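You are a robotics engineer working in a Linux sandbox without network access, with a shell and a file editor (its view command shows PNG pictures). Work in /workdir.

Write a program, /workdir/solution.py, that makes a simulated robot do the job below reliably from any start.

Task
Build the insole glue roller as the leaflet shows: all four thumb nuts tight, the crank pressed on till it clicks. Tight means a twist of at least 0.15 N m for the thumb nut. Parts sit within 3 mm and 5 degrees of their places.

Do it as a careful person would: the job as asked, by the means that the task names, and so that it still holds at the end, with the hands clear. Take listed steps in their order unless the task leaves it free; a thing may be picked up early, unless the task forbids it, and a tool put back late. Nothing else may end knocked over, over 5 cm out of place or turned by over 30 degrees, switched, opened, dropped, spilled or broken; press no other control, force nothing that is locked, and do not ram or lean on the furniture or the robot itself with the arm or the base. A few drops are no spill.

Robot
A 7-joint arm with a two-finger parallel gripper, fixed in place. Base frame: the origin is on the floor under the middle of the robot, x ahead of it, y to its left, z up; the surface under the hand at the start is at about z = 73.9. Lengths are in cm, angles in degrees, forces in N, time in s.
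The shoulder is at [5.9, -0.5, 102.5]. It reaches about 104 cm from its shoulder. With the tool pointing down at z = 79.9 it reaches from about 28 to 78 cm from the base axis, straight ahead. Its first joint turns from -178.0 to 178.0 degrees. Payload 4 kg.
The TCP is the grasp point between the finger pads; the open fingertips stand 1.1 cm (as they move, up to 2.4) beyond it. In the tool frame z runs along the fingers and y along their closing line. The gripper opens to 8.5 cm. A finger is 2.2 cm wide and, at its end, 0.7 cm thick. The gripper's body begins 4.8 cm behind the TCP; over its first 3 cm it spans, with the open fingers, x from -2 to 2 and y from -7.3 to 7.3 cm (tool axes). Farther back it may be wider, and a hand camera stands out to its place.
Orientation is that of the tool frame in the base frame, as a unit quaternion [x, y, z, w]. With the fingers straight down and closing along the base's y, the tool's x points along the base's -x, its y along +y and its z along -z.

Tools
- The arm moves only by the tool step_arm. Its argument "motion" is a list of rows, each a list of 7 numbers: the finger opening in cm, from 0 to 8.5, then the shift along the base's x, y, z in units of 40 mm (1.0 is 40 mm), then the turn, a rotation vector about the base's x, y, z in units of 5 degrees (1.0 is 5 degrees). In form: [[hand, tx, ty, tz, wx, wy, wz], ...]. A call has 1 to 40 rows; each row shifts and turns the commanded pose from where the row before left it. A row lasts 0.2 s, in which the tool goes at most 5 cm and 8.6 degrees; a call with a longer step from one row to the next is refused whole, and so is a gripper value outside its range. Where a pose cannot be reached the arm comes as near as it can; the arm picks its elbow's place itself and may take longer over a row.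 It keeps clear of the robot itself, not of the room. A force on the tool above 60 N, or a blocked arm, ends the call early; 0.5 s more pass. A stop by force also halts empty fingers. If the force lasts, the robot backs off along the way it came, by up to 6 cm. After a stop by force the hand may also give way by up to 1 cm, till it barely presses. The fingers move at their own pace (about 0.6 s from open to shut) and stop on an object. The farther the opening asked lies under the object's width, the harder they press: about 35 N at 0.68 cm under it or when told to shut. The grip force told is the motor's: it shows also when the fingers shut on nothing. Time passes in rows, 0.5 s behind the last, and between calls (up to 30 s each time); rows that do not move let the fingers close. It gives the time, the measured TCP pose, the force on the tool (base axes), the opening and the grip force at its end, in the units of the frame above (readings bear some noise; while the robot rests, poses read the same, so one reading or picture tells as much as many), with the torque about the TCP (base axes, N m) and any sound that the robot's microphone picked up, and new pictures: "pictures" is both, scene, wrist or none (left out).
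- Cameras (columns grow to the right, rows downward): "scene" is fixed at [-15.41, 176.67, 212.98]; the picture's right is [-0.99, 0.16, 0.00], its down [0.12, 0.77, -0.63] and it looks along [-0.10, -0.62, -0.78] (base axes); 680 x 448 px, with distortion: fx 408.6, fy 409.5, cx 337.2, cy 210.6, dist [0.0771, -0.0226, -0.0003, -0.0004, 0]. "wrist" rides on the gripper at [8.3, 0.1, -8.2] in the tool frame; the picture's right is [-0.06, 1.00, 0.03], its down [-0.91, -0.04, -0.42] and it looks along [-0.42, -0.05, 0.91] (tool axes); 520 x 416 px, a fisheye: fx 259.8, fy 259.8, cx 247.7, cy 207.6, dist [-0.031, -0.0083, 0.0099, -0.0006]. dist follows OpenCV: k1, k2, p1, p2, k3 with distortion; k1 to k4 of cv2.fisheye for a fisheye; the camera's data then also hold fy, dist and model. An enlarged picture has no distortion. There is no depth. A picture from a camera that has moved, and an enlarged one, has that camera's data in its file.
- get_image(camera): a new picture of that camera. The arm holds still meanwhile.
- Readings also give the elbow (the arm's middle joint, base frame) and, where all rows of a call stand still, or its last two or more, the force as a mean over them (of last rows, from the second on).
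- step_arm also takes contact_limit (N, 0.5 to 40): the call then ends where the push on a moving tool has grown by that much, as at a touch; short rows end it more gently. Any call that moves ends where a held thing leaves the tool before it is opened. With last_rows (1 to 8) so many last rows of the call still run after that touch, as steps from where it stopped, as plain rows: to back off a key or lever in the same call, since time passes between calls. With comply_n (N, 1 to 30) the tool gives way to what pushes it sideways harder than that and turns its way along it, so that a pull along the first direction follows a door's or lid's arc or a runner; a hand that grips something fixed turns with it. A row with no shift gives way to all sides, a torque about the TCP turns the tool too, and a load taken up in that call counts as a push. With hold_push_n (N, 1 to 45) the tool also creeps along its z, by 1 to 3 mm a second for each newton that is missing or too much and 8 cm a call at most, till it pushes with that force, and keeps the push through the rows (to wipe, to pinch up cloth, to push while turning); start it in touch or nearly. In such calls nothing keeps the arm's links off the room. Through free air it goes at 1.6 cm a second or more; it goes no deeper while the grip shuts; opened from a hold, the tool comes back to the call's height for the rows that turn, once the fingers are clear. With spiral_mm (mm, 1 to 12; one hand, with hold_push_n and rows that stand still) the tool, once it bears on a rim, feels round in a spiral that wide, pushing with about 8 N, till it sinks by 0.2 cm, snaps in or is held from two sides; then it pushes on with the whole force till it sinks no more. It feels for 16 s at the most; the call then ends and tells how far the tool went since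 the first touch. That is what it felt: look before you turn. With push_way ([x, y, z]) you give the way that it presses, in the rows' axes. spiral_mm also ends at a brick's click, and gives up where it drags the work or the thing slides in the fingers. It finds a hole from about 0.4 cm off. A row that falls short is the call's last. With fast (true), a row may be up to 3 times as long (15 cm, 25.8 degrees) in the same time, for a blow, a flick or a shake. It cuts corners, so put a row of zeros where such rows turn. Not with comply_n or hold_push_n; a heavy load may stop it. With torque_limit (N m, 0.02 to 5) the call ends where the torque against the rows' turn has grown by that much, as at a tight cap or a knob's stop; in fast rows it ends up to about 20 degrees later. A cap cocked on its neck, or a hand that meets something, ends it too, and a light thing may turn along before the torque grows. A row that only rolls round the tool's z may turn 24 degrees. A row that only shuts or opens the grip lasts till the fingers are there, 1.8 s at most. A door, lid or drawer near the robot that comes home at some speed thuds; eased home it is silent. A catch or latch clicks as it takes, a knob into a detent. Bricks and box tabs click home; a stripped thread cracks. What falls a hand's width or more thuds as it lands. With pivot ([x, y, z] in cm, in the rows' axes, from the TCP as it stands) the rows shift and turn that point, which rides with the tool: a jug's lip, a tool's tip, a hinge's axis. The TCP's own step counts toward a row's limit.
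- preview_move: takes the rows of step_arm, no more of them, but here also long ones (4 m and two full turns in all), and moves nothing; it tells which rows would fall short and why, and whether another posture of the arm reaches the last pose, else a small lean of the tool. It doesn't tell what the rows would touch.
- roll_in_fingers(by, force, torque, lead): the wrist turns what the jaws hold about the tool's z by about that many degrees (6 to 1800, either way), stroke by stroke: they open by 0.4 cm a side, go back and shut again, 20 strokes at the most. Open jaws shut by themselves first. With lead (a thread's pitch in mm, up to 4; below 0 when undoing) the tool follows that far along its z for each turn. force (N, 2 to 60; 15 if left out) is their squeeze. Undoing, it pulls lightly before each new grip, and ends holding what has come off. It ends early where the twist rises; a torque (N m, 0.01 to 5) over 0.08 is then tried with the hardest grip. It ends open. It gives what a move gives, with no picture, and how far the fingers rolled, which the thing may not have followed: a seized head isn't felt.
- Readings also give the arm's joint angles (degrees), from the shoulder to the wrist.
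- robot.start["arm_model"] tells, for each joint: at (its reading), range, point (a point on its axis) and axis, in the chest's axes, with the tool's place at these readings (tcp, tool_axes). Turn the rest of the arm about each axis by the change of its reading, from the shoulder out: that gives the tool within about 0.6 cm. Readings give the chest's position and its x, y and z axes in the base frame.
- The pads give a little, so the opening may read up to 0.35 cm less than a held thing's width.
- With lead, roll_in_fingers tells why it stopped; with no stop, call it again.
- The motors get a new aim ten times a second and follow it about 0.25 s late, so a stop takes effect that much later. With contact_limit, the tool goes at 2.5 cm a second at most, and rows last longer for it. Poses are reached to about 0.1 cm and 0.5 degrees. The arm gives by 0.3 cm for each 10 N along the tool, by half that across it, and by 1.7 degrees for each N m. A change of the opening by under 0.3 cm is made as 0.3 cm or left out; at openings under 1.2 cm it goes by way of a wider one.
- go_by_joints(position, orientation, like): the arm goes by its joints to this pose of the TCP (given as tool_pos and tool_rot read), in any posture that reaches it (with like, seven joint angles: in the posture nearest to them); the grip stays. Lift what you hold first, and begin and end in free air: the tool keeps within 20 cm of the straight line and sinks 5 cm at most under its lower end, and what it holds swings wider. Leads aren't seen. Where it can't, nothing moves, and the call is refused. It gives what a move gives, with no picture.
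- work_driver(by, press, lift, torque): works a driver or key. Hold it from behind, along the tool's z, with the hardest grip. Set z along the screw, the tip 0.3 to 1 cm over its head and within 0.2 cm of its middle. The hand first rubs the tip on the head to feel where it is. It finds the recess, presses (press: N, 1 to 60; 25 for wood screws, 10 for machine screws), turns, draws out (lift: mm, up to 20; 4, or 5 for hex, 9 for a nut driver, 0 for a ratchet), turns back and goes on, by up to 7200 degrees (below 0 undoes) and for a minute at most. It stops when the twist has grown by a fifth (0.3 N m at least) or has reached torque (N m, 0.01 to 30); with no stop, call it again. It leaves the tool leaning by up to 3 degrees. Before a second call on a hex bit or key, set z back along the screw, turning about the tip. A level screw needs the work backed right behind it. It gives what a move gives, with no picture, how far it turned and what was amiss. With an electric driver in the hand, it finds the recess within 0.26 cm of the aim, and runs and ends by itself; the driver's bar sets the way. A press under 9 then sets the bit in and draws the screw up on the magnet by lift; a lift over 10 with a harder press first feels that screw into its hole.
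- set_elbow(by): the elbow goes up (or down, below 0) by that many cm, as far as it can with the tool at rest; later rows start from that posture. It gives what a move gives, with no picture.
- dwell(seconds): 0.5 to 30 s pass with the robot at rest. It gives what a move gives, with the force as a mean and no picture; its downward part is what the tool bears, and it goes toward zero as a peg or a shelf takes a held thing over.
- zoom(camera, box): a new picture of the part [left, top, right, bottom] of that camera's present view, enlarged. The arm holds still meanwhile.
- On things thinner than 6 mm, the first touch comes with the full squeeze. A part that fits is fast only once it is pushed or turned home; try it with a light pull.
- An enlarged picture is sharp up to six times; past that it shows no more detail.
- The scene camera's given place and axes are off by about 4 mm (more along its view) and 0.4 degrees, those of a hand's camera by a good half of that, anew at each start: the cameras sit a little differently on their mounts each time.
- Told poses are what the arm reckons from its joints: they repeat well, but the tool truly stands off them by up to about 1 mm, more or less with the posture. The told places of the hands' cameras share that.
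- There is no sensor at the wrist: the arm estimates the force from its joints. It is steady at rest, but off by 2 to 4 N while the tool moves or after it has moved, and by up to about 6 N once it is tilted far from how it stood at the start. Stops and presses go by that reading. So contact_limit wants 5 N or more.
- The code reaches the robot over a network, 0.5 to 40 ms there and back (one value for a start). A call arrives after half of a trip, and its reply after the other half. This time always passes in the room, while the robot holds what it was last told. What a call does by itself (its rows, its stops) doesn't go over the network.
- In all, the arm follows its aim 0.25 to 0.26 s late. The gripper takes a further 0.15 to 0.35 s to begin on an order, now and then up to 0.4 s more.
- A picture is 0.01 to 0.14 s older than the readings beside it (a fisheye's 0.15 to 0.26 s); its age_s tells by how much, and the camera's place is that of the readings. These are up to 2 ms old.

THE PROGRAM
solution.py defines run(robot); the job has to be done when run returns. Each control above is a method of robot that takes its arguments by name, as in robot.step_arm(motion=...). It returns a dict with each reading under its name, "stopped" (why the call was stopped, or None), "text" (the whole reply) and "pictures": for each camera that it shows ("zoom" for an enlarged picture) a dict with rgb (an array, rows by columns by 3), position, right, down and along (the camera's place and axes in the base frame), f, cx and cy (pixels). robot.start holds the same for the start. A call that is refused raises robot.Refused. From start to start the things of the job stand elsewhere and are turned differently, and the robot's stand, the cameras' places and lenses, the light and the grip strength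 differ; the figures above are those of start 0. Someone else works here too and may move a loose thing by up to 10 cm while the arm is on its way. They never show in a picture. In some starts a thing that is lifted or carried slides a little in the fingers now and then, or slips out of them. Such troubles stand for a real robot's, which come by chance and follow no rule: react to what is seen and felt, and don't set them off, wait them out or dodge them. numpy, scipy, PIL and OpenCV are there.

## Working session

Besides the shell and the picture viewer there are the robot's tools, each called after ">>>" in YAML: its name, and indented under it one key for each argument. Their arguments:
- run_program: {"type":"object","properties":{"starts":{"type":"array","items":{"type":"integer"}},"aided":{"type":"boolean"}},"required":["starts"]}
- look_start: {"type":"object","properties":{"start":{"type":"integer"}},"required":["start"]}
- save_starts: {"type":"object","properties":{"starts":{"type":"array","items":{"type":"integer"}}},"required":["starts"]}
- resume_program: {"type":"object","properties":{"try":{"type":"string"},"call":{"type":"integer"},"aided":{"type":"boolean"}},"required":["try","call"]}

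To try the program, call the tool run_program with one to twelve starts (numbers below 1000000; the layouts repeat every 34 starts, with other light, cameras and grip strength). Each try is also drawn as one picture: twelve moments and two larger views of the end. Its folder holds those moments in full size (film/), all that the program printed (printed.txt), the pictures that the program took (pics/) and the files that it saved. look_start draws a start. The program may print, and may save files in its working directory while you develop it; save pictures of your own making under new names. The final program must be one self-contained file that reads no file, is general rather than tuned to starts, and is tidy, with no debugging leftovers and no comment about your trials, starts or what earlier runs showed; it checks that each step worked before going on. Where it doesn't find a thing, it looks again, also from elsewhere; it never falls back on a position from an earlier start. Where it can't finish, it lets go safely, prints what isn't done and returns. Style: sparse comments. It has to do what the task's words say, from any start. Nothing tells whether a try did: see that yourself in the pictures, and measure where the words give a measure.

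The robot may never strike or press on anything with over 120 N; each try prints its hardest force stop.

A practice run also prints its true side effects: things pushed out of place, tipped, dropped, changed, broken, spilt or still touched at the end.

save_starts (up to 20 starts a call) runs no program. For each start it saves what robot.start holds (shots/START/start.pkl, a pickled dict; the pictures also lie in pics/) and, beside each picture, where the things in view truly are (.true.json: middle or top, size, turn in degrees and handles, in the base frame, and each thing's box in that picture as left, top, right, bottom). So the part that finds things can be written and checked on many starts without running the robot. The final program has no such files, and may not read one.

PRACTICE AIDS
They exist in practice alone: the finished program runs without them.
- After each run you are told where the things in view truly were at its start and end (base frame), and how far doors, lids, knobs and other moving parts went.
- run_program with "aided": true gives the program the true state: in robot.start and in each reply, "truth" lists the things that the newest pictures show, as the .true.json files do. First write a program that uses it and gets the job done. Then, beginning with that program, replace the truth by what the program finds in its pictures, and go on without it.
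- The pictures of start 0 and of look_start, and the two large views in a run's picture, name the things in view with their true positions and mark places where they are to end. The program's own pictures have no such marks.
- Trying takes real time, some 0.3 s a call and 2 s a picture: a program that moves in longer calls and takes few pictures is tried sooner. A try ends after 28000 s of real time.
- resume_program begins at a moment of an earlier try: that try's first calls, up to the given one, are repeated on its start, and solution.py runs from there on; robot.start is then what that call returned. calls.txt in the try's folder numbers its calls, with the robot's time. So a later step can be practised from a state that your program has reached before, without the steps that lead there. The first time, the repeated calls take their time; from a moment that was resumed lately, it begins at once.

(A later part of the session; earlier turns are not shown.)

```bash
cd /workdir && cat src/25_kinds.py src/30_vision.py
```

```text
@lru_cache
def leaflet_shape(width):
    """The leaflet's sheet with the ruled lines between its panels."""
    rows, columns = np.linspace(0.02, 0.645, 4), np.linspace(-0.478, 0.478, 6)
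    lines = [((columns[0], z), (columns[-1], z)) for z in rows] + [((0.191, rows[0]), (0.191, rows[1]))]
    lines += [((x, rows[1 if k in (3, 4) else 0]), (x, rows[-1])) for k, x in enumerate(columns)]
    return Shape([box(width / 2, (0, 0.05), (0, 0.72 * width))],
                 lines=np.insert(width * np.array(lines), 1, 0, axis=2), step=2.0)


Grip = namedtuple("Grip", "cost pose width")


def pinches(centre, yaw, width, depths, cost=0.0, slides=(0, -0.6, 0.6), tilts=range(-180, 180, 15)):
    """Tool poses on a part with the pads on centre and the fingertips so deep beyond it."""
    return [Grip(cost + abs(tilt) / 30 + 0.7 * k + 2 * abs(slide),
                 hand_pose(centre, yaw + flip, tilt) @ shift(-slide, 0, depth - fingertip(width)), width)
            for flip in (0, 180) for tilt in tilts for k, depth in enumerate(depths) for slide in slides]


def bearing_grips(height, depths):
    return (pinches((0, 0, height - 0.5), 90, 1.78, depths, slides=(0, 0.1))
            + pinches((0, 0, height / 2), 0, 7.58, (0.55, 0.25), cost=1.2))


def crank_grips():
    """On the hub the pads stand just before the wheel, so that they push it; the rim is the second choice."""
    grips = []
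    for roll, lean, flip in itertools.product(range(-60, 61, 15), range(-40, 61, 10), (0, 180)):
        cost, hand = abs(roll) / 40 + abs(lean) / 60, turn(flip * Z) @ DOWN
        hub = shift(1.5, 0, -0.5 * heading(2 * lean)[0]) @ turn(lean * Y) @ shift(1.1, 0, fingertip(2.2))
        rim = shift(0.9, 0, 0) @ turn(lean * Y) @ shift(0, 0, fingertip(5.5) - 0.6)
        grips += [Grip(cost, turn(roll * X) @ hub @ hand, 2.2)] * (lean >= 0)
        grips += [Grip(cost + 3, turn(roll * X) @ rim @ hand, 5.5)]
    return grips


def turns(axis, count):
    return [turn(360 * k / count * axis) for k in range(count)]


@dataclass(eq=False)
class Kind:
    """Seats are poses on the base; entry is the height at which the part begins to engage; draw is how far it
    has to go along its own x to come free."""
    name: str
    shape: Shape
    colour: str
    spins: int = 2
    seats: tuple = ()
    grips: tuple = ()
    entry: float = POST_TOP
    reversible: bool = False
    rolls: bool = False
    stored_at: float = 0.0
    squeeze: float = 0.7
    draw: float = 0.0

    @cached_property
    def symmetries(self):
        overturns = turns(X, 24) if self.rolls else [np.eye(4)] + [turn(180 * Y, self.shape.centre)] * self.reversible
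        return [a @ b for a in turns(Z, self.spins) for b in overturns]

    @property
    def slides(self):
        return self.entry in (POST_TOP, PIN_TOP)

    def round_in(self, pose):
        return self.spins > 2 and abs(pose[2, 2]) > 0.9

    def fits_hand(self, grip):
        return clearance(self.shape.skin, [(Shape(hand_shape(grip.width).solids[4:]), grip.pose)]) > 0.2

    def lying(self, vector):
        """The pose on the table when turned over by vector."""
        pose = turn(vector) @ shift(-self.shape.centre)
        return shift(-apply(pose, self.shape.hull)[:, 2].min() * Z) @ pose

    @cached_property
    def rests(self):
        """The ways in which the part can lie on the table, the right way up first."""
        if self.rolls:
            return [self.lying(0 * Y)]
        angles = [0, 90] + [180] * (not self.reversible) + [-90] * (self.spins == 1)
        return [self.lying(a * Y) for a in angles] + [self.lying(a * X) for a in (90, -90) if self.spins <= 2]


def at_ends(z):
    return tuple(shift(i * 7.8, 0, z) for i in SIDES)


def on_posts(z):
    return tuple(shift(*post, z) for post in POSTS)


base = Kind("base", BASE, "green", 1)
cradle = Kind("cradle", CRADLE, "any")
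trough = Kind("glue trough", TROUGH, "grey", 2, (shift(0, 0, 1.52),),
              pinches((0, 0, 1.4), 0, 5.8, (0.7, 0.3)) + pinches((5.9, 0, 1.6), 90, 0.27, (0.8, 0.3), 4, (0,)), 1.75,
              squeeze=0.55)
bottom_bearing = Kind("bottom bearing", BOTTOM_BEARING, "brass", 2, at_ends(1.52), bearing_grips(3.19, (0.7, 0.4)))
ribbed_roller = Kind("ribbed roller", RIBBED_ROLLER, "steel", 1, (shift(0, 0, 4.68),),
                     pinches((0, 0, 0), 0, 4.38, (0.7,), slides=(0,)), 3.0, rolls=True, stored_at=3.0)
feed_plate = Kind("feed plate", FEED_PLATE, "grey", 1, (shift(0, -5.16, 1.52),),
                  pinches((0, 0.01, 5.17), 0, 5.28, (0.65,), slides=(0,))
                  + pinches((5.91, 0, 5.7), 90, 0.18, (0.3,), 6, (0,)), PIN_TOP)
middle_bearing = Kind("middle bearing", MIDDLE_BEARING, "blue", 2, at_ends(4.8), bearing_grips(4.39, (1.0, 0.6)),
                      reversible=True)
rubber_roller = Kind("rubber roller", RUBBER_ROLLER, "black", 2, (shift(0, 0, 9.18),),
                     pinches((0, 0, 0), 0, 4.38, (1.0, 0.6), slides=(0,)), 7.4, rolls=True, stored_at=3.0)
cover = Kind("bearing cover", COVER, "dark", 2, at_ends(9.25), bearing_grips(1.57, (0.7, 0.3)))
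sleeve = Kind("buffer sleeve", SLEEVE, "red", 24, on_posts(10.85), pinches((0, 0, 1.0), 0, 1.8, (0.6, 0.25)),
              reversible=True, squeeze=0.2)
bridge = Kind("top bridge", BRIDGE, "green", 2, (shift(0, 0, 12.82),),
              pinches((0, 0, 0.6), 0, 2.4, (0.4, 0.2)) + pinches((7.8, 2.6, 0.6), 90, 2.2, (0.4, 0.2), 5),
              reversible=True)
nut = Kind("thumb nut", NUT, "brass", 24, on_posts(13.8), pinches((0, 0, 0.9), 0, 2.4, (0.5, 0.25)))
crank = Kind("crank", CRANK, "dark", 1, (shift(9.3, 0, 4.68),), crank_grips(), 0.0, stored_at=4.46, squeeze=2.0,
             draw=2.3)

ORDER = (trough, bottom_bearing, ribbed_roller, feed_plate, middle_bearing, rubber_roller, cover, sleeve, bridge,
         nut, crank)
KINDS = (base, cradle) + ORDER
STAND_UNDER_CRANK = shift(-1.0, 0, -4.46)


# ---------------------------------------------------------------- pictures

def grown(mask, by):
    return cv2.dilate(mask.astype(np.uint8), cv2.getStructuringElement(cv2.MORPH_ELLIPSE, (2 * by + 1,) * 2)) > 0


class Picture:
    """An image with its camera's pose (x right, y down, z along the view) and what blocks the view."""

    def __init__(self, rgb, pose, f, centre, fisheye=None, blockers=()):
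        self.rgb, self.pose, self.f, self.centre = rgb, pose, f, np.array(centre, float)
        self.fisheye, self.blockers = fisheye, list(blockers)
        self.size = np.array(rgb.shape[1::-1])

    @property
    def eye(self):
        return self.pose[:3, 3]

    def project(self, points):
        local = (points - self.eye) @ self.pose[:3, :3]
        if self.fisheye is None:
            return self.centre + self.f * local[..., :2] / np.maximum(local[..., 2:], 1e-3)
        off = np.hypot(local[..., :1], local[..., 1:2]) + 1e-9
        theta = np.arctan2(off, local[..., 2:])
        bent = theta * np.polyval([*self.fisheye[::-1], 1], np.minimum(theta, 1.3) ** 2)
        return self.centre + self.f * bent * local[..., :2] / off

    def on_level(self, pixels, z):
        rays = np.c_[(pixels - self.centre) / self.f, np.ones(len(pixels))] @ self.pose[:3, :3].T
        return self.eye + rays * (z - self.eye[2]) / np.minimum(rays[:, 2:], -0.3)

    def lookup(self, image, pixels):
        at = np.clip(np.rint(pixels), 0, self.size - 1).astype(int)
        return image[at[..., 1], at[..., 0]]

    def shows(self, points, others=()):
        pixels = self.project(points)
        seen = ((pixels > 3) & (pixels < self.size - 4)).all(1)
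        for shape, pose in [*self.blockers, *others]:
            back = inv(pose)
            seen[seen] = ~shape.hides(apply(back, points[seen]), apply(back, self.eye), 0.08)
        return seen

    def edges_of(self, shape, pose, others=()):
        """Visible edge points, their directions, and the directions across them as seen."""
        points, directions = shape.edges(apply(inv(pose), self.eye))
        points, directions = apply(pose, points), directions @ pose[:3, :3].T
        seen = self.shows(points, others)
        points, directions = points[seen], directions[seen]
        return points, directions, unit(np.cross(directions, points - self.eye))

    def silhouette(self, shape, pose):
        mask = np.zeros(self.rgb.shape[:2], np.uint8)
        for corners in shape.corners:
            points = apply(pose, corners)
            if ((points - self.eye) @ self.pose[:3, 2]).min() < 1:
                points = np.vstack([points + t * (corner - points) for corner in points[:8] for t in spaced(0, 1, 0.05)])
                points = points[(points - self.eye) @ self.pose[:3, 2] > 1]
            if len(points):
                cv2.fillConvexPoly(mask, cv2.convexHull(np.rint(self.project(points)).astype(np.int32)), 1)
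        return mask > 0

    def pixel_size(self, point):
        return max((point - self.eye) @ self.pose[:3, 2], 0.7 * norm(point - self.eye)) / self.f

    @cached_property
    def smooth(self):
        return cv2.GaussianBlur(self.rgb.astype(np.float32), (0, 0), 1.0)

    @cached_property
    def unblocked(self):
        mask = cv2.rectangle(np.ones(self.rgb.shape[:2], np.uint8), (0, 0), tuple(self.size - 1), 0, 5) > 0
        for body in self.blockers:
            mask &= ~grown(self.silhouette(*body), int(self.f / 70))
        return mask

    def colours(self, ground=NO_POINTS):
        """Masks of the table and of the parts' colours, judged against the table's own colour at the ground points."""
        level = np.log(cv2.GaussianBlur(self.smooth, (0, 0), 1.0) + 10)
        slope = np.hypot(cv2.Sobel(level, cv2.CV_32F, 1, 0), cv2.Sobel(level, cv2.CV_32F, 0, 1)).max(2) / 8
        even = ~grown(slope > max(0.012, 3 * np.percentile(slope, 30)), 2)
        labels = cv2.connectedComponents(even.astype(np.uint8), connectivity=4)[1]
        samples = self.project(ground[self.shows(ground)])
        if len(samples) < 30:
            widest = np.bincount(labels[even], np.exp(3 * level.mean(2))[even], 1).argmax()
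            samples = np.argwhere(labels == widest)[:, ::-1]
        level = level - np.median(self.lookup(level, samples), 0)
        red, blue, light = level[..., 0] - level[..., 1], level[..., 2] - level[..., 1], level.mean(2)
        plain = (np.abs(blue - red) < 0.09) & (np.abs(light + 0.2) < 0.45)
        bare = grown(np.isin(labels, self.lookup(labels, samples)) & even, 4) & plain
        grey = (np.abs(red + 0.04) < 0.15) & (np.abs(blue - 0.12) < 0.19) & ~bare
        return {"bare": bare, "plain": plain, "any": ~bare, "grey": grey,
                "steel": grey & (light > -0.5), "dark": grey & (light < -0.25), "black": grey & (light < -0.5),
                "green": (red < -0.14) & (blue < -0.7 * red),
                "blue": (blue > 0.2) & (blue - red > 0.36),
                "red": red + 0.3 * np.minimum(blue, 0) > 0.24,
                "brass": (blue < -0.15) & (red + 0.5 * blue < 0.2)}

    @cached_property
    def edge_distances(self):
        """For eight directions, each pixel's distance to the nearest edge that runs that way."""
        level = np.log(self.smooth + 30) * 1000
        gx, gy = cv2.Sobel(level, cv2.CV_32F, 1, 0), cv2.Sobel(level, cv2.CV_32F, 0, 1)
        strongest = (gx * gx + gy * gy).argmax(2)[..., None]
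        gx, gy = (np.take_along_axis(g, strongest, 2)[..., 0] for g in (gx, gy))
        floor = max(45.0, 2.6 * float(np.median(np.hypot(gx, gy))))
        edge = cv2.Canny(gx.astype(np.int16), gy.astype(np.int16), floor, 1.8 * floor, L2gradient=True) > 0
        way = (np.arctan2(gy, gx) + np.pi / 2) * 8 / np.pi
        return np.array([cv2.distanceTransform((~edge | (np.abs((way - k + 4) % 8 - 4) > 1.1)).astype(np.uint8),
                                               cv2.DIST_L2, 3) for k in range(8)])

    def agreement(self, points, directions, tolerance, offsets=((0, 0, 0),)):
        """How well edge points lie on the picture's edges, from 0 to 1, for each offset."""
        if len(points) < 12:
            return np.zeros(len(offsets))
        run = self.project(points + 0.05 * directions) - self.project(points)
        way = np.rint(np.arctan2(run[:, 1], run[:, 0]) * 8 / np.pi).astype(int) % 8
        at = np.clip(np.rint(self.project(points + np.asarray(offsets)[:, None])), 0, self.size - 1).astype(int)
        tolerance = max(2.5, tolerance / self.pixel_size(points.mean(0)))
        off = np.minimum(self.edge_distances[way, at[..., 1], at[..., 0]] / tolerance, 1)
        return (1 - off ** 2).mean(1)

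    def support(self, shape, pose, others=(), tolerance=0.1):
        return float(self.agreement(*self.edges_of(shape, pose, others)[:2], tolerance)[0])

    def search(self, shape, pose, offsets, turns, tolerance, others=()):
        """The best of the given offsets and turns of a pose."""
        points, directions, _ = self.edges_of(shape, pose, others)
        best = (0, pose)
        for vector in turns:
            change = turn(vector, apply(pose, shape.centre))
            scores = self.agreement(apply(change, points), directions @ change[:3, :3].T, tolerance, offsets)
            if scores.max() > best[0]:
                best = (scores.max(), shift(offsets[scores.argmax()]) @ change @ pose)
        return best

    def misfit(self, shape, pose, reach, others=()):
        """Edge points, the directions across them, how far off the seen edges lie, and weights."""
        points, directions, across = self.edges_of(shape, pose, others)
        if not len(points):
            return points, across, np.zeros(0), np.zeros(0)
        pixel = self.pixel_size(points.mean(0))
        count = int(np.clip(reach / pixel / 0.7, 4, 30))
        step = max(reach / count, 0.7 * pixel)
        ticks = np.arange(-count - 2, count + 3) * step
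        at = self.project(points)
        sideways = (self.project(points + 0.01 * across) - at) / 0.01
        lengthways = (self.project(points + 0.01 * directions) - at) / 0.01 * min(1.5 * pixel, 0.08)
        grid = at[:, None] + ticks[:, None] * sideways[:, None]
        profile = sum(cv2.remap(self.smooth, (grid + k * lengthways[:, None]).astype(np.float32), None,
                                cv2.INTER_CUBIC, borderMode=cv2.BORDER_REPLICATE) for k in (-1, 0, 1)) / 3
        slope = norm(profile[:, 2:] - profile[:, :-2], axis=2) * pixel / (2 * step)
        slope /= profile.mean((1, 2))[:, None] + 30
        before, here, after = slope[:, :-2], slope[:, 1:-1], slope[:, 2:]
        strength = here ** 2 / (here ** 2 + 0.025 ** 2) * (here >= before) * (here > after)
        merit = strength * here ** 0.25 * np.exp(-(ticks[2:-2] / ticks[-3]) ** 2)
        pick = np.arange(len(points)), merit.argmax(1)
        fraction = (after - before)[pick] / (2 * np.maximum((2 * here - before - after)[pick], 1e-9))
        return points, across, ticks[2:-2][pick[1]] + np.clip(fraction, -1, 1) * step, strength[pick]


ON_TABLE = (5, 5, 0, 0, 0, 60)


def robust_step(rows, errors, weights, scale, slack, moved=0):
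    """Least squares that ignores outliers; slack is how far each unknown is expected to be off."""
    slack = np.maximum(slack, 1e-6)
    step = np.zeros(rows.shape[1])
    for width in (2 * scale, scale, scale):
        w = weights / (1 + ((errors - rows @ step) / width) ** 2) ** 2 / 0.06 ** 2
        step = np.linalg.solve(rows.T @ (rows * w[:, None]) + np.diag(slack ** -2.0),
                               rows.T @ (w * errors) - moved / slack ** 2)
    return step


def motion_rows(points, across, centre, axes):
    return np.c_[across @ axes, np.radians(np.cross(points - centre, across)) @ axes]


def fit(pictures, shape, pose, slack=ON_TABLE, axes=np.eye(3), reaches=(0.3, 0.15, 0.08, 0.08), others=()):
    """Moves a pose, within slack along and about the axes, till the shape's edges match the pictures."""
    moved = np.zeros(6)
    for reach in reaches:
        points, across, errors, weights = map(np.concatenate,
                                              zip(*(p.misfit(shape, pose, reach, others) for p in pictures)))
        if len(points) < 12:
            break
        centre = apply(pose, shape.centre)
        scale = max(reach / 2, pictures[0].pixel_size(centre))
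        step = robust_step(motion_rows(points, across, centre, axes), errors, weights, scale, slack, moved)
        pose = shift(axes @ step[:3]) @ turn(axes @ step[3:], centre) @ pose
        moved += step
    return pose


def calibrate(pictures, pose):
    """Finds the base's pose and how the camera truly sits on the hand from views all round the base."""
    told, change, moved = [picture.pose for picture in pictures], np.eye(4), np.zeros(10)
    for reach in (0.9, 0.7, 0.5, 0.35, 0.25, 0.15, 0.1, 0.08, 0.08):
        found = []
        for picture in pictures:
            points, across, errors, weights = picture.misfit(BASE, pose, reach)
            found.append((np.c_[-motion_rows(points, across, picture.eye, picture.pose[:3, :3]),
                                motion_rows(points, across, pose[:3, 3], np.eye(3))[:, [0, 1, 2, 5]]], errors, weights))
        step = robust_step(*map(np.concatenate, zip(*found)), reach / 2,
                           (0.3, 0.3, 0.01, 0.3, 0.3, 0.3, 1, 1, 1, 3), moved)
        moved += step
        change = change @ shift(step[:3]) @ turn(step[3:6])
        pose = shift(step[6:9]) @ turn(step[9] * Z, pose[:3, 3]) @ pose
        for picture, camera in zip(pictures, told):
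            picture.pose = camera @ change
    return change, pose


def lattice(step, *spans):
    """All sums of multiples of the span vectors' directions, within their lengths."""
    ticks = [np.outer(np.arange(-int(norm(s) / step), int(norm(s) / step) + 1) * step, unit(s)) for s in spans]
    points = np.zeros((1, 3))
    for tick in ticks:
        points = (points[:, None] + tick).reshape(-1, 3)
    return points[np.argsort(norm(points, axis=1), kind="stable")]
```

```bash
cd /workdir && cat src/40_scan.py src/45_bench.py src/50_arm.py
```

```text
# ---------------------------------------------------------------- finding things

SURE = 0.52


@dataclass(eq=False)
class Thing:
    kind: Kind
    pose: np.ndarray
    score: float = 1.0

    @property
    def centre(self):
        return apply(self.pose, self.kind.shape.centre)

    @property
    def hull(self):
        return apply(self.pose, self.kind.shape.hull)

    @property
    def bodies(self):
        hung = self.kind is crank and self.pose[2, 2] > 0.999
        return [(self.kind.shape, self.pose)] + [(STAND, self.pose @ STAND_UNDER_CRANK)] * int(hung)


def refine(picture, kind, pose, others=()):
    slack = (5, 5, 0, 0, 0, 0 if kind.round_in(pose) else 60)
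    pose = fit([picture], kind.shape, pose, slack, reaches=(0.45, 0.25, 0.12, 0.08), others=others)
    if kind is ribbed_roller:
        here, there = (picture.support(LONG_SHAFT, end) if picture.shows(apply(end, LONG_SHAFT.hull)).all() else 0.4
                       for end in (pose, pose @ turn(180 * Z)))
        return pose @ turn(180 * Z) if there > here + 0.15 else pose
    return pose


class Patch:
    """A part of a picture that is yet to be explained by things on the table."""

    def __init__(self, picture, table, known, ground=NO_POINTS):
        self.picture, self.table, self.colours = picture, table, picture.colours(ground)
        seen = np.vstack([np.argwhere(self.colours["bare"])[:, ::-1],
                          picture.project(ground[(ground - picture.eye) @ picture.pose[:3, 2] > 10])])
        hull = cv2.convexHull(seen.astype(np.int32))
        on_table = cv2.fillConvexPoly(np.zeros(picture.rgb.shape[:2], np.uint8), hull, 1)
        self.view, self.others = grown(on_table, 4) & picture.unblocked, []
        self.rule_out(known)

    def outline(self, bodies):
        """What the bodies cover; the rollers may still lie in front of the cradle."""
        masks = [self.picture.silhouette(shape, pose) & ~(self.colours["grey"] & (shape is CRADLE))
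                 for shape, pose in bodies]
        return np.any(masks + [np.zeros_like(self.view)], 0)

    def rule_out(self, bodies):
        self.view = self.view & ~grown(self.outline(bodies), 3)
        self.others = self.others + bodies

    def likeness(self, kind, pose):
        """From 0 to 1: the part's edges are there, its colour fills it and the table surrounds it."""
        inside, colour = self.picture.silhouette(kind.shape, pose), self.colours[kind.colour]
        whole = inside | self.outline(Thing(kind, pose).bodies)
        border = int(0.25 / self.picture.pixel_size(pose[:3, 3])) + 2
        around = grown(whole, 2 * border) & ~grown(whole, border) & self.view
        if (inside & self.view).sum() <= 0.25 * inside.sum() or not around.any():
            return 0.0
        filled = min(1, colour[inside & self.view].mean() / 0.7)
        alone = 1 if kind.rolls else min(1, 0.55 + 0.75 * self.colours["plain"][around].mean())
        return self.picture.support(kind.shape, pose, self.others, 0.12 + kind.shape.radius / 60) * filled * alone

    def match(self, kind, rest, blob):
        """The thing, turned and shifted from rest, that explains a blob of its colour best."""
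        picture, shape, step = self.picture, kind.shape, np.clip(kind.shape.radius / 16, 0.2, 0.6)
        rest = shift(self.table * Z - apply(rest, shape.centre) * (X + Y)) @ rest
        places = picture.on_level(np.argwhere(blob)[:, ::-1], apply(rest, shape.centre)[2]) * (X + Y)
        places = np.unique(np.rint(places[::3] / step), axis=0) * step
        weight = (grown(blob, 2) * 1.0 + blob + ~self.view * 1.3).clip(0, 2) / 2
        poses = [turn(yaw * Z) @ rest
                 for yaw in np.arange(0, 360 / kind.spins if abs(rest[2, 2]) > 0.9 else 360, max(4, 30 / shape.radius))]
        fills = np.array([picture.lookup(weight, picture.project(places[:, None] + apply(pose, shape.probes))).mean(1)
                          for pose in poses])
        found = []
        for pose, fill, good in zip(poses, fills, fills > max(0.65, fills.max() - 0.2)):
            if good.any():
                middle = places[fill.argmax()]
                points, directions, _ = picture.edges_of(shape, shift(middle) @ pose, self.others * (kind is cradle))
                few = slice(None, None, len(points) // 150 + 1)
                scores = picture.agreement(points[few], directions[few], 1.2 * step, places[good] - middle) * fill[good]
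                found.append((scores.max(), shift(places[good][scores.argmax()]) @ pose))
        found.sort(key=lambda f: -f[0])
        poses = [refine(picture, kind, pose, self.others) for score, pose in found[:4]
                 if score > max(0.3, 0.8 * found[0][0])]
        return max((Thing(kind, pose, self.likeness(kind, pose)) for pose in poses), key=lambda t: t.score, default=None)

    def matches(self, kind, rests):
        side = np.sort(np.ptp(kind.shape.corners[0], axis=0)) * self.picture.f / (self.picture.eye[2] - self.table)
        mask = cv2.morphologyEx((self.colours[kind.colour] & self.view).astype(np.uint8), cv2.MORPH_OPEN, np.ones((3, 3)))
        _, labels, stats, _ = cv2.connectedComponentsWithStats(grown(mask, 2).astype(np.uint8))
        for label, rest in itertools.product(1 + np.flatnonzero(stats[1:, 4] > 0.25 * side[0] * side[2]), rests):
            thing = self.match(kind, rest, labels == label)
            if thing and thing.score > SURE:
                bulk = self.picture.project(apply(thing.pose, kind.shape.corners[0]))
                if self.picture.lookup(self.picture.unblocked, bulk).mean() > 0.85:
                    yield thing

    def explain(self, rests):
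        """Yields things till none fits any more; of two that overlap, the larger and likelier one wins."""
        for _ in range(3):
            found = [thing for kind in rests for thing in self.matches(kind, rests[kind])]
            taken, accepted = np.zeros_like(self.view), []
            for thing in sorted(found, key=lambda t: -t.score - 0.03 * t.kind.shape.radius * (t.kind is not cradle)):
                outline = self.outline(thing.bodies) & self.view
                if (taken & outline).sum() < 0.1 * outline.sum():
                    accepted.append(thing)
                taken |= outline
            if not accepted:
                return
            self.rule_out([body for thing in accepted for body in thing.bodies])
            yield from accepted


def find_leaflet(picture, middle, facing):
    """Searches round middle for the leaflet: a ruled sheet that leans back, with two dark drawings at its foot."""
    def spots(*spans):
        return np.vstack([spaced((x0, 0, z0), (x1, 0, z1), 0.04) for x0, z0, x1, z1 in spans])

    colours, grid, found = picture.colours(), lattice(1.0, 24 * heading(facing), 24 * heading(facing + 90)), []
    inked = picture.smooth.mean(2) < 0.68 * cv2.dilate(picture.smooth.mean(2), np.ones((61, 61)))
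    signs = [(inked, spots((0.23, 0.055, 0.39, 0.055), (0.22, 0.07, 0.22, 0.17), (0.4, 0.07, 0.4, 0.17),
                           (0.23, 0.17, 0.39, 0.17), (0.01, 0.16, 0.1, 0.08))),
             (colours["bare"], spots((-0.5, -0.05, 0.5, -0.05), (-0.54, 0, -0.54, 0.25), (0.54, 0, 0.54, 0.25)))]
    for width, yaw in itertools.product(range(37, 50, 2), np.arange(facing - 132, facing - 47, 3)):
        shape, pose = leaflet_shape(width), shift(middle) @ turn(yaw * Z) @ turn(-30 * X)
        offsets, scores = grid, np.ones(len(grid))
        for (mask, points), keep in zip(signs, (60, 30)):
            scores = scores * (0.2 + picture.lookup(mask, picture.project(offsets[:, None]
                                                                          + apply(pose, width * points))).mean(1))
            offsets, scores = offsets[np.argsort(-scores)[:keep]], -np.sort(-scores)[:keep]
        scores *= picture.agreement(*picture.edges_of(shape, shift(offsets[0]) @ pose)[:2], 1.1, offsets - offsets[0])
        found.append((scores.max(), shape, shift(offsets[scores.argmax()]) @ pose))
    return max(found, key=lambda f: f[0])


class Bench:
    """What is known of the table: loose things, the parts built onto the base, and bare ground."""

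    def __init__(self, table):
        self.table, self.things, self.built, self.leaflet = table, [], [], []
        self.cells = np.zeros((0, 2))

    def all(self, kind):
        return [thing for thing in self.things if thing.kind is kind]

    @property
    def base(self):
        return self.all(base)[0]

    @property
    def ground(self):
        return np.c_[self.cells, np.full(len(self.cells), self.table)]

    def open_seats(self, kind):
        return [seat for seat in kind.seats if not any(seat is taken for _, taken in self.built)]

    def missing(self, kind):
        return (len(self.open_seats(kind)) if kind.seats else 1) - len(self.all(kind))

    def add(self, thing):
        self.things.append(thing)
        if self.missing(thing.kind) < 0:
            self.things.remove(min(self.all(thing.kind), key=lambda t: t.score))

    def bodies(self, near=0 * Z, within=np.inf, but=None):
        found = []
        for thing in self.things:
            if norm((thing.centre - near)[:2]) < within + thing.kind.shape.radius:
                found += thing.bodies[thing is but:]
                if thing.kind is base:
                    found += [(kind.shape, thing.pose @ seat) for kind, seat in self.built]
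        return found

    def leaflet_points(self):
        """Points all through the tent that the leaflet forms with its back."""
        found = [NO_POINTS]
        for shape, pose in self.leaflet:
            front = apply(pose, shape.centre - 0.6 * Y + lattice(1.5, *np.diag(shape.high - shape.centre + 1.8)[::2]))
            away = np.cross(Z, pose[:3, 0])
            back = front + 2 * np.outer((apply(pose, shape.high) - front) @ away, away)
            found += [sheet - drop * Z for sheet in (front, back) for drop in range(0, 33, 4)]
        points = np.vstack(found)
        return points[points[:, 2] > self.table]

    def obstacles(self, near, but=None):
        points = np.vstack([self.leaflet_points()] + [apply(pose, shape.skin) for shape, pose in self.bodies(but=but)])
        return points[norm((points - near)[:, :2], axis=1) < 14 + 3 * (points[:, 2] - self.table)]

    def strangers(self, picture):
        """Notes the bare table in a wide picture and returns the outlines of what else lies there unexplained."""
        patch = Patch(picture, self.table, self.bodies(picture.eye, 45) + self.leaflet, self.ground)
        bare, per_cm = patch.colours["bare"], picture.f / (picture.eye[2] - self.table)
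        cells = picture.on_level(np.argwhere(~grown(~bare, int(per_cm)) & patch.view)[::3, ::-1], self.table)[:, :2]
        self.cells = np.unique(np.vstack([self.cells, np.rint(cells[norm(cells - picture.eye[:2], axis=1) < 40])]), axis=0)
        cores = ~grown(bare | ~patch.view, int(0.4 * per_cm))
        striking = ~grown(patch.colours["plain"], 2)
        count, labels = cv2.connectedComponents(cores.astype(np.uint8))
        sizes = np.bincount(labels.ravel(), (0.02 + striking).ravel()) / per_cm ** 2
        outlines = [picture.on_level(np.argwhere(labels == k)[:, ::-1], self.table)
                    for k in np.argsort(-sizes) if k and sizes[k] > 0.7]
        return [outline for outline in outlines if angle(outline.mean(0) - picture.eye, -Z) < 42]

    def identify(self, picture, near, fallen):
        rests = {kind: [shift(kind.stored_at * Z)] for kind in KINDS if self.open_seats(kind) or self.missing(kind)}
        for kind in fallen:
            rests[kind] += kind.rests[not kind.stored_at:]
        for thing in Patch(picture, self.table, self.bodies(near, 22) + self.leaflet, self.ground).explain(rests):
            self.add(thing)


# ---------------------------------------------------------------- the arm

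class Trouble(Exception):
    """A step did not work out."""


def lean_and_yaw(pose):
    lean = unit(np.cross(-Z, pose[:3, 2])) * angle(-Z, pose[:3, 2])
    return lean, bearing((turn(-lean) @ pose)[:3, 0])


def eased(steps):
    """Fractions of a move that starts and ends softly and goes no faster than in so many steps."""
    count = int(np.ceil(steps)) + 2
    pace = np.minimum(np.minimum(np.arange(1, count + 1), np.arange(count, 0, -1)), 3)
    return np.cumsum(pace) / pace.sum()


def between(start, goal, fractions):
    way, spin = goal[:3, 3] - start[:3, 3], turn_between(start, goal)
    return [shift(t * way) @ turn(t * spin, start[:3, 3]) @ start for t in fractions]


def line(start, goal, pace):
    """A straight path at up to pace cm a row."""
    steps = max(norm(goal[:3, 3] - start[:3, 3]) / pace, norm(turn_between(start, goal)) / 8)
    return between(start, goal, eased(steps)) if steps > 1e-3 else [goal]


def camera_pose(data):
    pose = shift(data["position"])
    pose[:3, :3] = Rotation.from_matrix(np.c_[data["right"], data["down"], data["along"]]).as_matrix()
    return pose


class Arm:
    """Moves the hand to absolute poses and takes pictures with its camera."""

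    def __init__(self, robot):
        self.robot, self.reading, self.heard = robot, robot.start, ""
        self.aim = self.pose
        self.grip = min(OPEN, self.opening)
        self.lens = robot.start["pictures"]["wrist"]
        self.told_mount = inv(self.pose) @ camera_pose(self.lens)
        self.mount = self.told_mount
        model = robot.start["arm_model"]
        joints = np.array(model["point"])
        self.shoulder = robot.start["chest position"] + np.r_[joints[0, :2], joints[1, 2]]
        self.upper, self.fore, self.hand = norm(np.diff([*joints[1::2], model["tcp"]], axis=0), axis=1)

    @property
    def pose(self):
        pose = shift(self.reading["tool_pos"])
        pose[:3, :3] = Rotation.from_quat(self.reading["tool_rot"]).as_matrix()
        return pose

    @property
    def opening(self):
        return self.reading["opening"]

    @property
    def force(self):
        return np.array(self.reading["force"])

    def call(self, control, **arguments):
        reply = getattr(self.robot, control)(**arguments)
        if "tool_pos" in reply:
            self.reading = reply
        self.heard += str(reply.get("heard", ""))
        return reply

    def azimuth(self, point):
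        return bearing(point - self.shoulder)

    def wrist(self, pose):
        return apply(pose, -self.hand * Z)

    def reaches(self, pose, spare=0.8):
        out = self.wrist(pose) - self.shoulder
        span = norm(out)
        if not 26 < span < self.upper + self.fore - spare or norm(out[:2]) < 20:
            return False
        bend = np.degrees(np.arccos(min(1, (span ** 2 + self.fore ** 2 - self.upper ** 2) / (2 * span * self.fore))))
        return angle(out, pose[:3, 2]) - 0.7 * bend < 113

    def leaned(self, pose, pivot=0.0):
        """The pose, leaned about a point on the tool's axis as far as it takes to bring the wrist in reach."""
        for _ in range(80):
            out = self.wrist(pose) - self.shoulder
            if norm(out) < self.upper + self.fore - 0.5:
                break
            pose = turn(0.5 * unit(np.cross(pose[:3, 2], out)), apply(pose, pivot * Z)) @ pose
        return pose

    def twist(self, pose):
        """About how far the last joint stands from the middle of its range in this pose."""
        here = self.reading["joint angles"][6] - lean_and_yaw(self.aim)[1] + self.azimuth(self.wrist(self.aim))
        return wrap(here + lean_and_yaw(pose)[1] - self.azimuth(self.wrist(pose)))

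    def rows(self, poses):
        return [np.r_[self.grip, (b[:3, 3] - a[:3, 3]) / 4, turn_between(a, b) / 5].tolist()
                for a, b in zip(poses, poses[1:])]

    def can_follow(self, poses):
        few = [self.leaned(pose) for pose in poses[::-1][::len(poses) // 40 + 1][::-1]]
        return "every row is in reach" in self.call("preview_move", motion=self.rows([self.aim] + few))["text"]

    def follow(self, poses, **options):
        """Goes through the poses, one a row. Returns why it stopped early, or None."""
        steps = [self.aim]
        for pose in map(self.leaned, poses):
            count = 1 + int(max(norm(pose[:3, 3] - steps[-1][:3, 3]) / 4.9, norm(turn_between(steps[-1], pose)) / 8.5))
            steps += between(steps[-1], pose, np.arange(1, count + 1) / count)
        for first in range(0, len(steps) - 1, 40):
            aim = steps[first:first + 41][-1]
            reply = self.call("step_arm", motion=self.rows(steps[first:first + 41]), **options)
            short = "out of reach" in reply["text"] or norm(self.pose[:3, 3] - aim[:3, 3]) > 2 + norm(self.force) / 12
            self.aim = self.pose if reply["stopped"] or short else aim
            if reply["stopped"] or short:
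                return reply["stopped"] or "the pose is out of reach"
        return None

    def swing(self, start, goal, laps=0):
        """A path round the robot that turns the hand the way its last joint allows."""
        ends = []
        for pose in start, goal:
            lean, yaw = lean_and_yaw(pose)
            out = pose[:3, 3] - self.shoulder
            ends.append(np.r_[norm(out[:2]), bearing(out), out[2], yaw, apply(turn(-bearing(out) * Z), lean)])
        a, b = ends
        b[3] += 360 * round(laps + (a[3] + self.twist(goal) - self.twist(start) + b[1] - a[1] - b[3]) / 360)
        length = norm([b[0] - a[0], np.radians(b[1] - a[1]) * max(a[0], b[0]), b[2] - a[2]])
        spin = abs(b[3] - a[3]) + norm(b[4:] - a[4:]) + abs(b[1] - a[1]) * np.radians(max(norm(a[4:]), norm(b[4:])))
        states = [a + t * (b - a) for t in eased(max(length / 4, spin / 8.3))]
        return [shift(self.shoulder + s[0] * heading(s[1]) + s[2] * Z) @ turn(apply(turn(s[1] * Z), s[4:]))
                @ turn(s[3] * Z) @ DOWN for s in states]

    def go(self, poses, **options):
        stop = self.follow(poses, **options)
        if stop:
            raise Trouble(stop)

    def move(self, goal, pace=3.0, rest=0):
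        self.go(line(self.aim, goal, pace) + [goal] * rest)

    def feel(self, path, limit=8):
        """Follows a straight path till it meets something. The force reading drifts, so an early stop is tried again."""
        def left(pose):
            return norm(path[-1][:3, 3] - pose[:3, 3])

        stopped_at = np.inf
        while self.follow(path, contact_limit=limit):
            if left(self.pose) < 0.55 or left(self.pose) > stopped_at - 0.3:
                return True
            stopped_at = left(self.pose)
            onward = [pose for pose in path if left(pose) < stopped_at - 0.5]
            path = line(self.aim, onward[0], 0.16) + onward[1:]
        return False

    def lower(self, goal, slow=0.5, beyond=0.0, limit=8):
        """Goes down to goal, or a little beyond, the last part slowly. Tells whether it has met something."""
        near = shift(min(slow, self.aim[2, 3] - goal[2, 3]) * Z) @ goal
        return self.feel(line(self.aim, near, 0.5) + line(near, shift(-beyond * Z) @ goal, 0.16), limit)

    def touch_height(self):
        """After a stop by contact the hand rests this little above what it has met."""
        return self.call("dwell", seconds=0.5)["tool_pos"][2] - 0.1

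    def settle(self):
        """In free air, takes out what is left between the aim and the pose reached."""
        goal = self.aim
        if norm(goal[:3, 3] - self.pose[:3, 3]) > 0.07 or norm(turn_between(self.pose, goal)) > 0.3:
            log('  settle', d6(goal, self.pose))
            self.aim = self.pose
            self.go([goal] * 3)

    def set_grip(self, opening, rows=3):
        self.grip = float(np.clip(opening, 0, OPEN))
        self.follow([self.aim] * rows)

    def roll(self, by, torque):
        """Turns a nut between the fingers. Tells whether the twist has risen to torque."""
        reply = self.call("roll_in_fingers", by=by, force=15, torque=torque, lead=float(np.sign(by)) * PITCH_MM)
        self.aim, self.grip = self.pose, min(OPEN, self.opening)
        log('  rolled', reply.get('fingers rolled'), reply.get('strokes'), reply['stopped'], self.opening)
        return "rose to the torque" in (reply["stopped"] or "")

    def picture(self, data):
        tool = camera_pose(data) @ inv(self.told_mount)
        return Picture(np.asarray(data["rgb"]), tool @ self.mount, data["f"], (data["cx"], data["cy"]),
                       data.get("dist"), [(gripper_shape(round(self.opening, 1)), tool)])

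    def enlarge(self, low, high):
        frame = np.clip([low, high], 0, self.lens["rgb"].shape[1::-1]).astype(int).ravel().tolist()
        return self.picture(self.call("zoom", camera="wrist", box=frame)["pictures"]["zoom"])

    def look(self):
        """A wide picture without distortion."""
        centre = np.array([self.lens["cx"], self.lens["cy"]])
        return self.enlarge(centre - 0.66 * self.lens["f"], centre + 0.66 * self.lens["f"])

    def zoom(self, points, border=12):
        """An enlarged picture that holds the points, as far as they are in view."""
        view = self.picture(self.lens)
        view.pose = self.pose @ self.mount
        pixels = np.clip(view.project(points), view.centre - 0.7 * view.f, view.centre + 0.7 * view.f)
        middle, half = (pixels.max(0) + pixels.min(0)) / 2, np.maximum(np.ptp(pixels, axis=0) / 2 + border, 44)
        return self.enlarge(middle - half, middle + half)
```

```bash
cd /workdir && cat src/55_plan.py src/60_eyes.py
```

```text
# ---------------------------------------------------------------- planning

Stop = namedtuple("Stop", "cost tool target gap drop")
Plan = namedtuple("Plan", "cost grip pick place")
NOWHERE = Stop(np.inf, None, None, 0, 0)
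TRAVEL = POST_TOP + 1.8


class Planner:
    """Chooses grips with which the hand is in reach and clear both where it takes a part and where it leaves it."""

    def __init__(self, arm, bench):
        self.arm, self.bench, self.failed = arm, bench, []

    def room(self, tool, opening, obstacles, draw=0 * X):
        """The hand's least clearance when it comes straight down, and then in against draw, to this pose."""
        hand = hand_shape(round(min(opening, OPEN), 1))
        if apply(tool, hand.hull)[:, 2].min() < self.bench.table + 0.18:
            return -1.0
        tall = obstacles[obstacles[:, 2] > self.arm.wrist(tool)[2] - 8]
        forearm = spaced(self.arm.wrist(tool), self.arm.shoulder, 5)[:6]
        if len(tall) and norm(tall[:, None] - forearm, axis=2).min() < 7.5:
            return -1.0
        way = [self.arm.leaned(shift(draw + up * Z) @ tool) for up in (range(0, 15, 2) if draw.any() else (1.5, 3.5))]
        return clearance(obstacles, [(hand, pose) for pose in [tool] + way], 1.5)

    def postures(self, kind, grip, targets, height):
        """The reachable tool poses on the targets, handiest first; the part must be able to rise to height."""
        found = []
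        for target, pose in targets:
            for tool in pose @ np.array(kind.symmetries) @ grip.pose:
                if tool[2, 2] > -0.45 or abs(tool[2, 1]) > (0.8 if kind.draw else 0.55):
                    continue
                up = max(3.0, self.bench.table + height - pose[2, 3] - kind.shape.low[2])
                free = shift(kind.draw * pose[:3, 0] if kind.draw else up * Z) @ tool
                if self.arm.reaches(tool) and self.arm.reaches(free):
                    twist = abs(self.arm.twist(tool))
                    cost = angle(tool[:3, 2], -Z) / 30 + twist / 400 + max(0, twist - 135) / 20
                    cost += 2 * sum(norm((tool - other)[:3] * (1, 1, 1, 0.1)) < 0.6 for other in self.failed)
                    found.append((cost, tool, target))
        return sorted(found, key=lambda f: f[0])

    def pick(self, kind, grip, obstacles, limit):
        best = NOWHERE
        for cost, tool, thing in self.postures(kind, grip, [(thing, thing.pose) for thing in obstacles], 0):
            for gap, extra in (0.6, 0), (0.3, 0.6):
                if cost + extra < min(best.cost, limit):
                    room = self.room(tool, grip.width + 2 * gap, obstacles[thing], kind.draw * thing.pose[:3, 0])
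                    if room > 0.25 and cost + extra + 2 * (1.5 - room) < best.cost:
                        best = Stop(cost + extra + 2 * (1.5 - room), tool, thing, gap, 0)
        return best

    def seat(self, kind, grip, obstacles, limit=np.inf, like=None):
        """Where the hand cannot go all the way, it lets the part slide the last bit."""
        best, draw = NOWHERE, kind.draw * self.bench.base.pose[:3, 0]
        targets = [(seat, self.bench.base.pose @ seat) for seat in self.bench.open_seats(kind)]
        for cost, tool, seat in self.postures(kind, grip, targets, kind.entry + 0.6):
            if like and (seat is not like.target or abs(tool[:3, 1] @ like.tool[:3, 1] - 1) > 0.02):
                continue
            for drop in (0, 0.3, 0.6, 0.9, 1.2) if kind.slides else (0,):
                if cost + 2 * drop < min(best.cost, limit):
                    room = self.room(shift(drop * Z) @ tool, grip.width + 0.5, obstacles, draw)
                    total = cost + 2 * drop + max(0, 1 - room)
                    if room > (-0.08 if like and drop >= like.drop else 0.08) and total < best.cost:
                        best = Stop(total, tool, seat, 0.25, drop)
        return best

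    def free_spots(self, kind, near):
        """Roomy places on the bare table, within easy reach."""
        ground = self.bench.ground
        spots = ground[(np.abs(norm((ground - self.arm.shoulder)[:, :2], axis=1) - 50) < 14)]
        filled = cKDTree(ground).query_ball_point(spots, kind.shape.radius + 3, return_length=True)
        taken = np.vstack([self.bench.leaflet_points()] + [apply(pose, s.skin) for s, pose in self.bench.bodies()])
        room = cKDTree(taken[:, :2]).query(spots[:, :2])[0] - kind.shape.radius
        merit = np.minimum(room, 7) + 12 * filled / (np.pi * (kind.shape.radius + 3) ** 2) - norm(spots - near, axis=1) / 15
        chosen = []
        for k in np.argsort(-merit):
            if room[k] > 0.5 and len(chosen) < 3 and all(norm(spots[k] - other) > 10 for other in chosen):
                chosen.append(spots[k])
        return [(spot, self.bench.obstacles(spot)) for spot in chosen]

    def park(self, kind, grip, spots, rest, limit=np.inf):
        best = NOWHERE
        for rank, (spot, obstacles) in enumerate(spots):
            poses = [shift(spot) @ spin @ rest for spin in turns(Z, 12)]
            for cost, tool, pose in self.postures(kind, grip, zip(poses, poses), 0)[:30]:
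                if cost + 0.3 * rank < min(best.cost, limit):
                    room = self.room(tool, grip.width + 1, obstacles)
                    if room > 0.5 and cost + 0.3 * rank + 1.5 - room < best.cost:
                        best = Stop(cost + 0.3 * rank + 1.5 - room, tool, pose, 0.5, 0)
        return best

    def transfer(self, kind, place):
        obstacles = {thing: self.bench.obstacles(thing.centre, thing) for thing in self.bench.all(kind)}
        best = Plan(np.inf, None, None, None)
        for grip in sorted(kind.grips, key=lambda g: g.cost):
            if grip.cost > best.cost - 0.3:
                break
            pick = self.pick(kind, grip, obstacles, best.cost - grip.cost)
            if pick is not NOWHERE and kind.fits_hand(grip):
                stop = place(grip, best.cost - grip.cost - pick.cost)
                if grip.cost + pick.cost + stop.cost < best.cost:
                    best = Plan(grip.cost + pick.cost + stop.cost, grip, pick, stop)
        return best if best.grip else None

    def to_seat(self, kind):
        obstacles = self.bench.obstacles(self.bench.base.centre)
        return self.transfer(kind, lambda grip, limit: self.seat(kind, grip, obstacles, limit))

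    def to_table(self, kind):
        """A way to fetch a part nearer or to turn it over, upright if that can be done at once."""
        spots = self.free_spots(kind, self.bench.all(kind)[0].centre)
        for rest in kind.rests:
            plan = self.transfer(kind, lambda grip, limit: self.park(kind, grip, spots, rest, limit))
            if plan:
                return plan
        return None


# ---------------------------------------------------------------- looking about

class Scout:
    """Carries the camera over the table and keeps the bench up to date."""

    def __init__(self, robot):
        self.arm, self.bench = Arm(robot), Bench(TABLE_ABOUT)
        self.planner = Planner(self.arm, self.bench)
        self.load = self.grip = self.seen = None

    def raised(self, pose, height=TRAVEL):
        """The pose, raised till the hand and its load are at least so high above the table."""
        points = hand_shape(round(self.arm.grip, 1)).hull
        if self.load:
            points = np.vstack([points, apply(inv(self.grip.pose), self.load.shape.hull)])
        return shift(max(0, self.bench.table + height - apply(self.arm.leaned(pose), points)[:, 2].min()) * Z) @ pose

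    def travel(self, goal):
        """Goes to above goal, over the posts and the leaflet."""
        arm, sheet = self.arm, self.bench.leaflet_points()
        hand = hand_shape(round(arm.grip, 1))

        def route(laps):
            for height in TRAVEL, 22, 27, 33:
                ends = self.raised(arm.aim, height), self.raised(goal, height)
                path = [self.raised(pose, height) for pose in arm.swing(*ends, laps)]
                bodies = [(hand, pose) for pose in path]
                bodies += [(self.load.shape, pose @ inv(self.grip.pose)) for pose in path if self.load]
                if clearance(sheet, bodies) > 1.5:
                    break
            return line(arm.aim, ends[0], 3) + path + line(ends[1], self.raised(goal), 3) + [self.raised(goal)] * 2

        path = route(0)
        if abs(arm.twist(goal)) > 140 and not arm.can_follow(path):
            other_way = route(-np.sign(arm.twist(goal)))
            path = other_way if arm.can_follow(other_way) else path
        arm.go(path)
        arm.settle()

    def station(self, azimuth, distance, height=42, tilt=18, spin=0):
        """Puts the camera above a place on the table."""
        pose = hand_pose(0 * Z, azimuth + spin, tilt)
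        eye = self.arm.shoulder * (X + Y) + distance * heading(azimuth) + (self.bench.table + height) * Z
        self.arm.grip = self.arm.grip if self.load else OPEN
        self.travel(shift(eye - apply(pose, self.arm.mount[:3, 3])) @ pose)

    def polar(self, point):
        return self.arm.azimuth(point), norm((point - self.arm.shoulder)[:2])

    def find_base(self):
        arm, bench, first = self.arm, self.bench, self.arm.azimuth(self.arm.aim[:3, 3])
        for distance, swing in itertools.product((55, 68, 42), (0, -25, 25, -50, 50, -80, 80)):
            with suppress(Trouble):
                self.station(first + swing, distance)
            for thing in Patch(arm.look(), bench.table, []).explain({base: [np.eye(4)]}):
                pose = fit([arm.zoom(thing.hull)], BASE, thing.pose, (5, 5, 2, 0, 0, 20), reaches=(0.6, 0.4, 0.25, 0.15))
                if self.measure_base(pose):
                    return
        raise Trouble("the base is not to be seen")

    def measure_base(self, pose):
        """Takes the camera's true mount from views round the base, and the table's height from a touch on it."""
        arm, bench = self.arm, self.bench
        azimuth, distance = self.polar(pose[:3, 3])
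        self.station(azimuth, min(distance + 6, 70), 44, 24)
        score, *sheet = find_leaflet(arm.look(), pose[:3, 3] + 22 * heading(azimuth), azimuth)
        bench.leaflet = [sheet] if score > 0.4 else []
        pictures = []
        for side in azimuth + np.array([135, 45, -45, -135]):
            self.travel(hand_pose(apply(pose, 24 * Z) + 2 * heading(side), side))
            pictures.append(arm.zoom(apply(pose, BASE.hull)))
        change, pose = calibrate(pictures, pose)
        if np.mean([picture.support(BASE, pose) for picture in pictures]) < 0.6:
            return False
        arm.mount, bench.table, arm.grip = arm.mount @ change, pose[2, 3], 0.0
        touch = min((pose @ hand_pose((PLATE + fingertip(0)) * Z, yaw) for yaw in (0, 180)),
                    key=lambda tool: abs(arm.twist(tool)))
        self.travel(touch)
        arm.lower(touch, slow=1.0, beyond=0.9, limit=6)
        error = arm.touch_height() - touch[2, 3]
        arm.move(self.raised(touch))
        if abs(error) > 0.75:
            return False
        arm.mount, bench.table = shift(-error * Z) @ arm.mount, bench.table + error
        bench.add(Thing(base, shift(error * Z) @ pose))
        return True

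    def relocate(self, thing, span=1.0):
        """Takes a close look at a thing and corrects its pose. Tells whether it is still about there."""
        kind, others = thing.kind, self.bench.bodies(thing.centre, 14, thing)
        picture = self.arm.zoom(thing.hull, 22 + 10 * span * (span > 2))
        if self.load:
            picture.blockers.append((self.load.shape, self.arm.pose @ inv(self.grip.pose)))
        step, spins = 0.2 + span / 30, [a * Z for a in (0, -3, 3, -6, 6, -10, 10) if not (a and kind.round_in(thing.pose))]
        coarse = picture.search(kind.shape, thing.pose, lattice(step, span * X, span * Y), spins, 1.5 * step, others)[1]
        poses = [refine(picture, kind, start, others) for start in (thing.pose, coarse)]
        scores = [picture.support(kind.shape, pose, others, 0.15) for pose in poses]
        if max(scores) > SURE:
            thing.pose = poses[np.argmax(scores)]
        return max(scores) > SURE

    def observe(self, fallen=()):
        """Checks the things in view and looks into what is unexplained. Tells whether anything has changed."""
        bench, picture = self.bench, self.arm.look()
        before = {thing: thing.centre for thing in bench.things}
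        for thing in before:
            shape, others = thing.kind.shape, bench.bodies(thing.centre, 14, thing) + bench.leaflet
            in_view = picture.shows(apply(thing.pose, shape.probes), others).mean() > 0.6
            if in_view and thing.kind.seats and angle(thing.centre - picture.eye, -Z) < 50:
                if picture.support(shape, thing.pose, others, 0.4) < 0.55 and not self.relocate(thing):
                    bench.things.remove(thing)
        for outline in bench.strangers(picture)[:14]:
            near = outline.mean(0)
            if any(map(bench.missing, KINDS)) and picture.shows(outline, bench.bodies(near, 14)).mean() > 0.3:
                bench.identify(self.arm.zoom(outline, 20), near, [kind for kind in fallen if bench.missing(kind)])
        return len(before) != len(bench.things) or any(norm(t.centre - before.get(t, 0)) > 0.4 for t in bench.things)

    def survey(self, kinds, near=None, fallen=()):
        """Looks from one place after another till all things of these kinds are found."""
        middle = self.arm.azimuth(self.bench.base.centre)
        places = [] if near is None else [self.polar(near)]
        places += [(middle + swing, distance) for swing, distance in (
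            (0, 46), (30, 46), (-33, 46), (-30, 68), (0, 68), (30, 68), (16, 38), (-16, 38), (-55, 38), (-52, 60),
            (-42, 78), (-16, 78), (16, 78), (52, 60), (60, 38))]
        for azimuth, distance in places:
            if not any(map(self.bench.missing, kinds)):
                return
            with suppress(Trouble):
                self.station(azimuth, np.clip(distance, 38, 78))
            self.observe(fallen)
```

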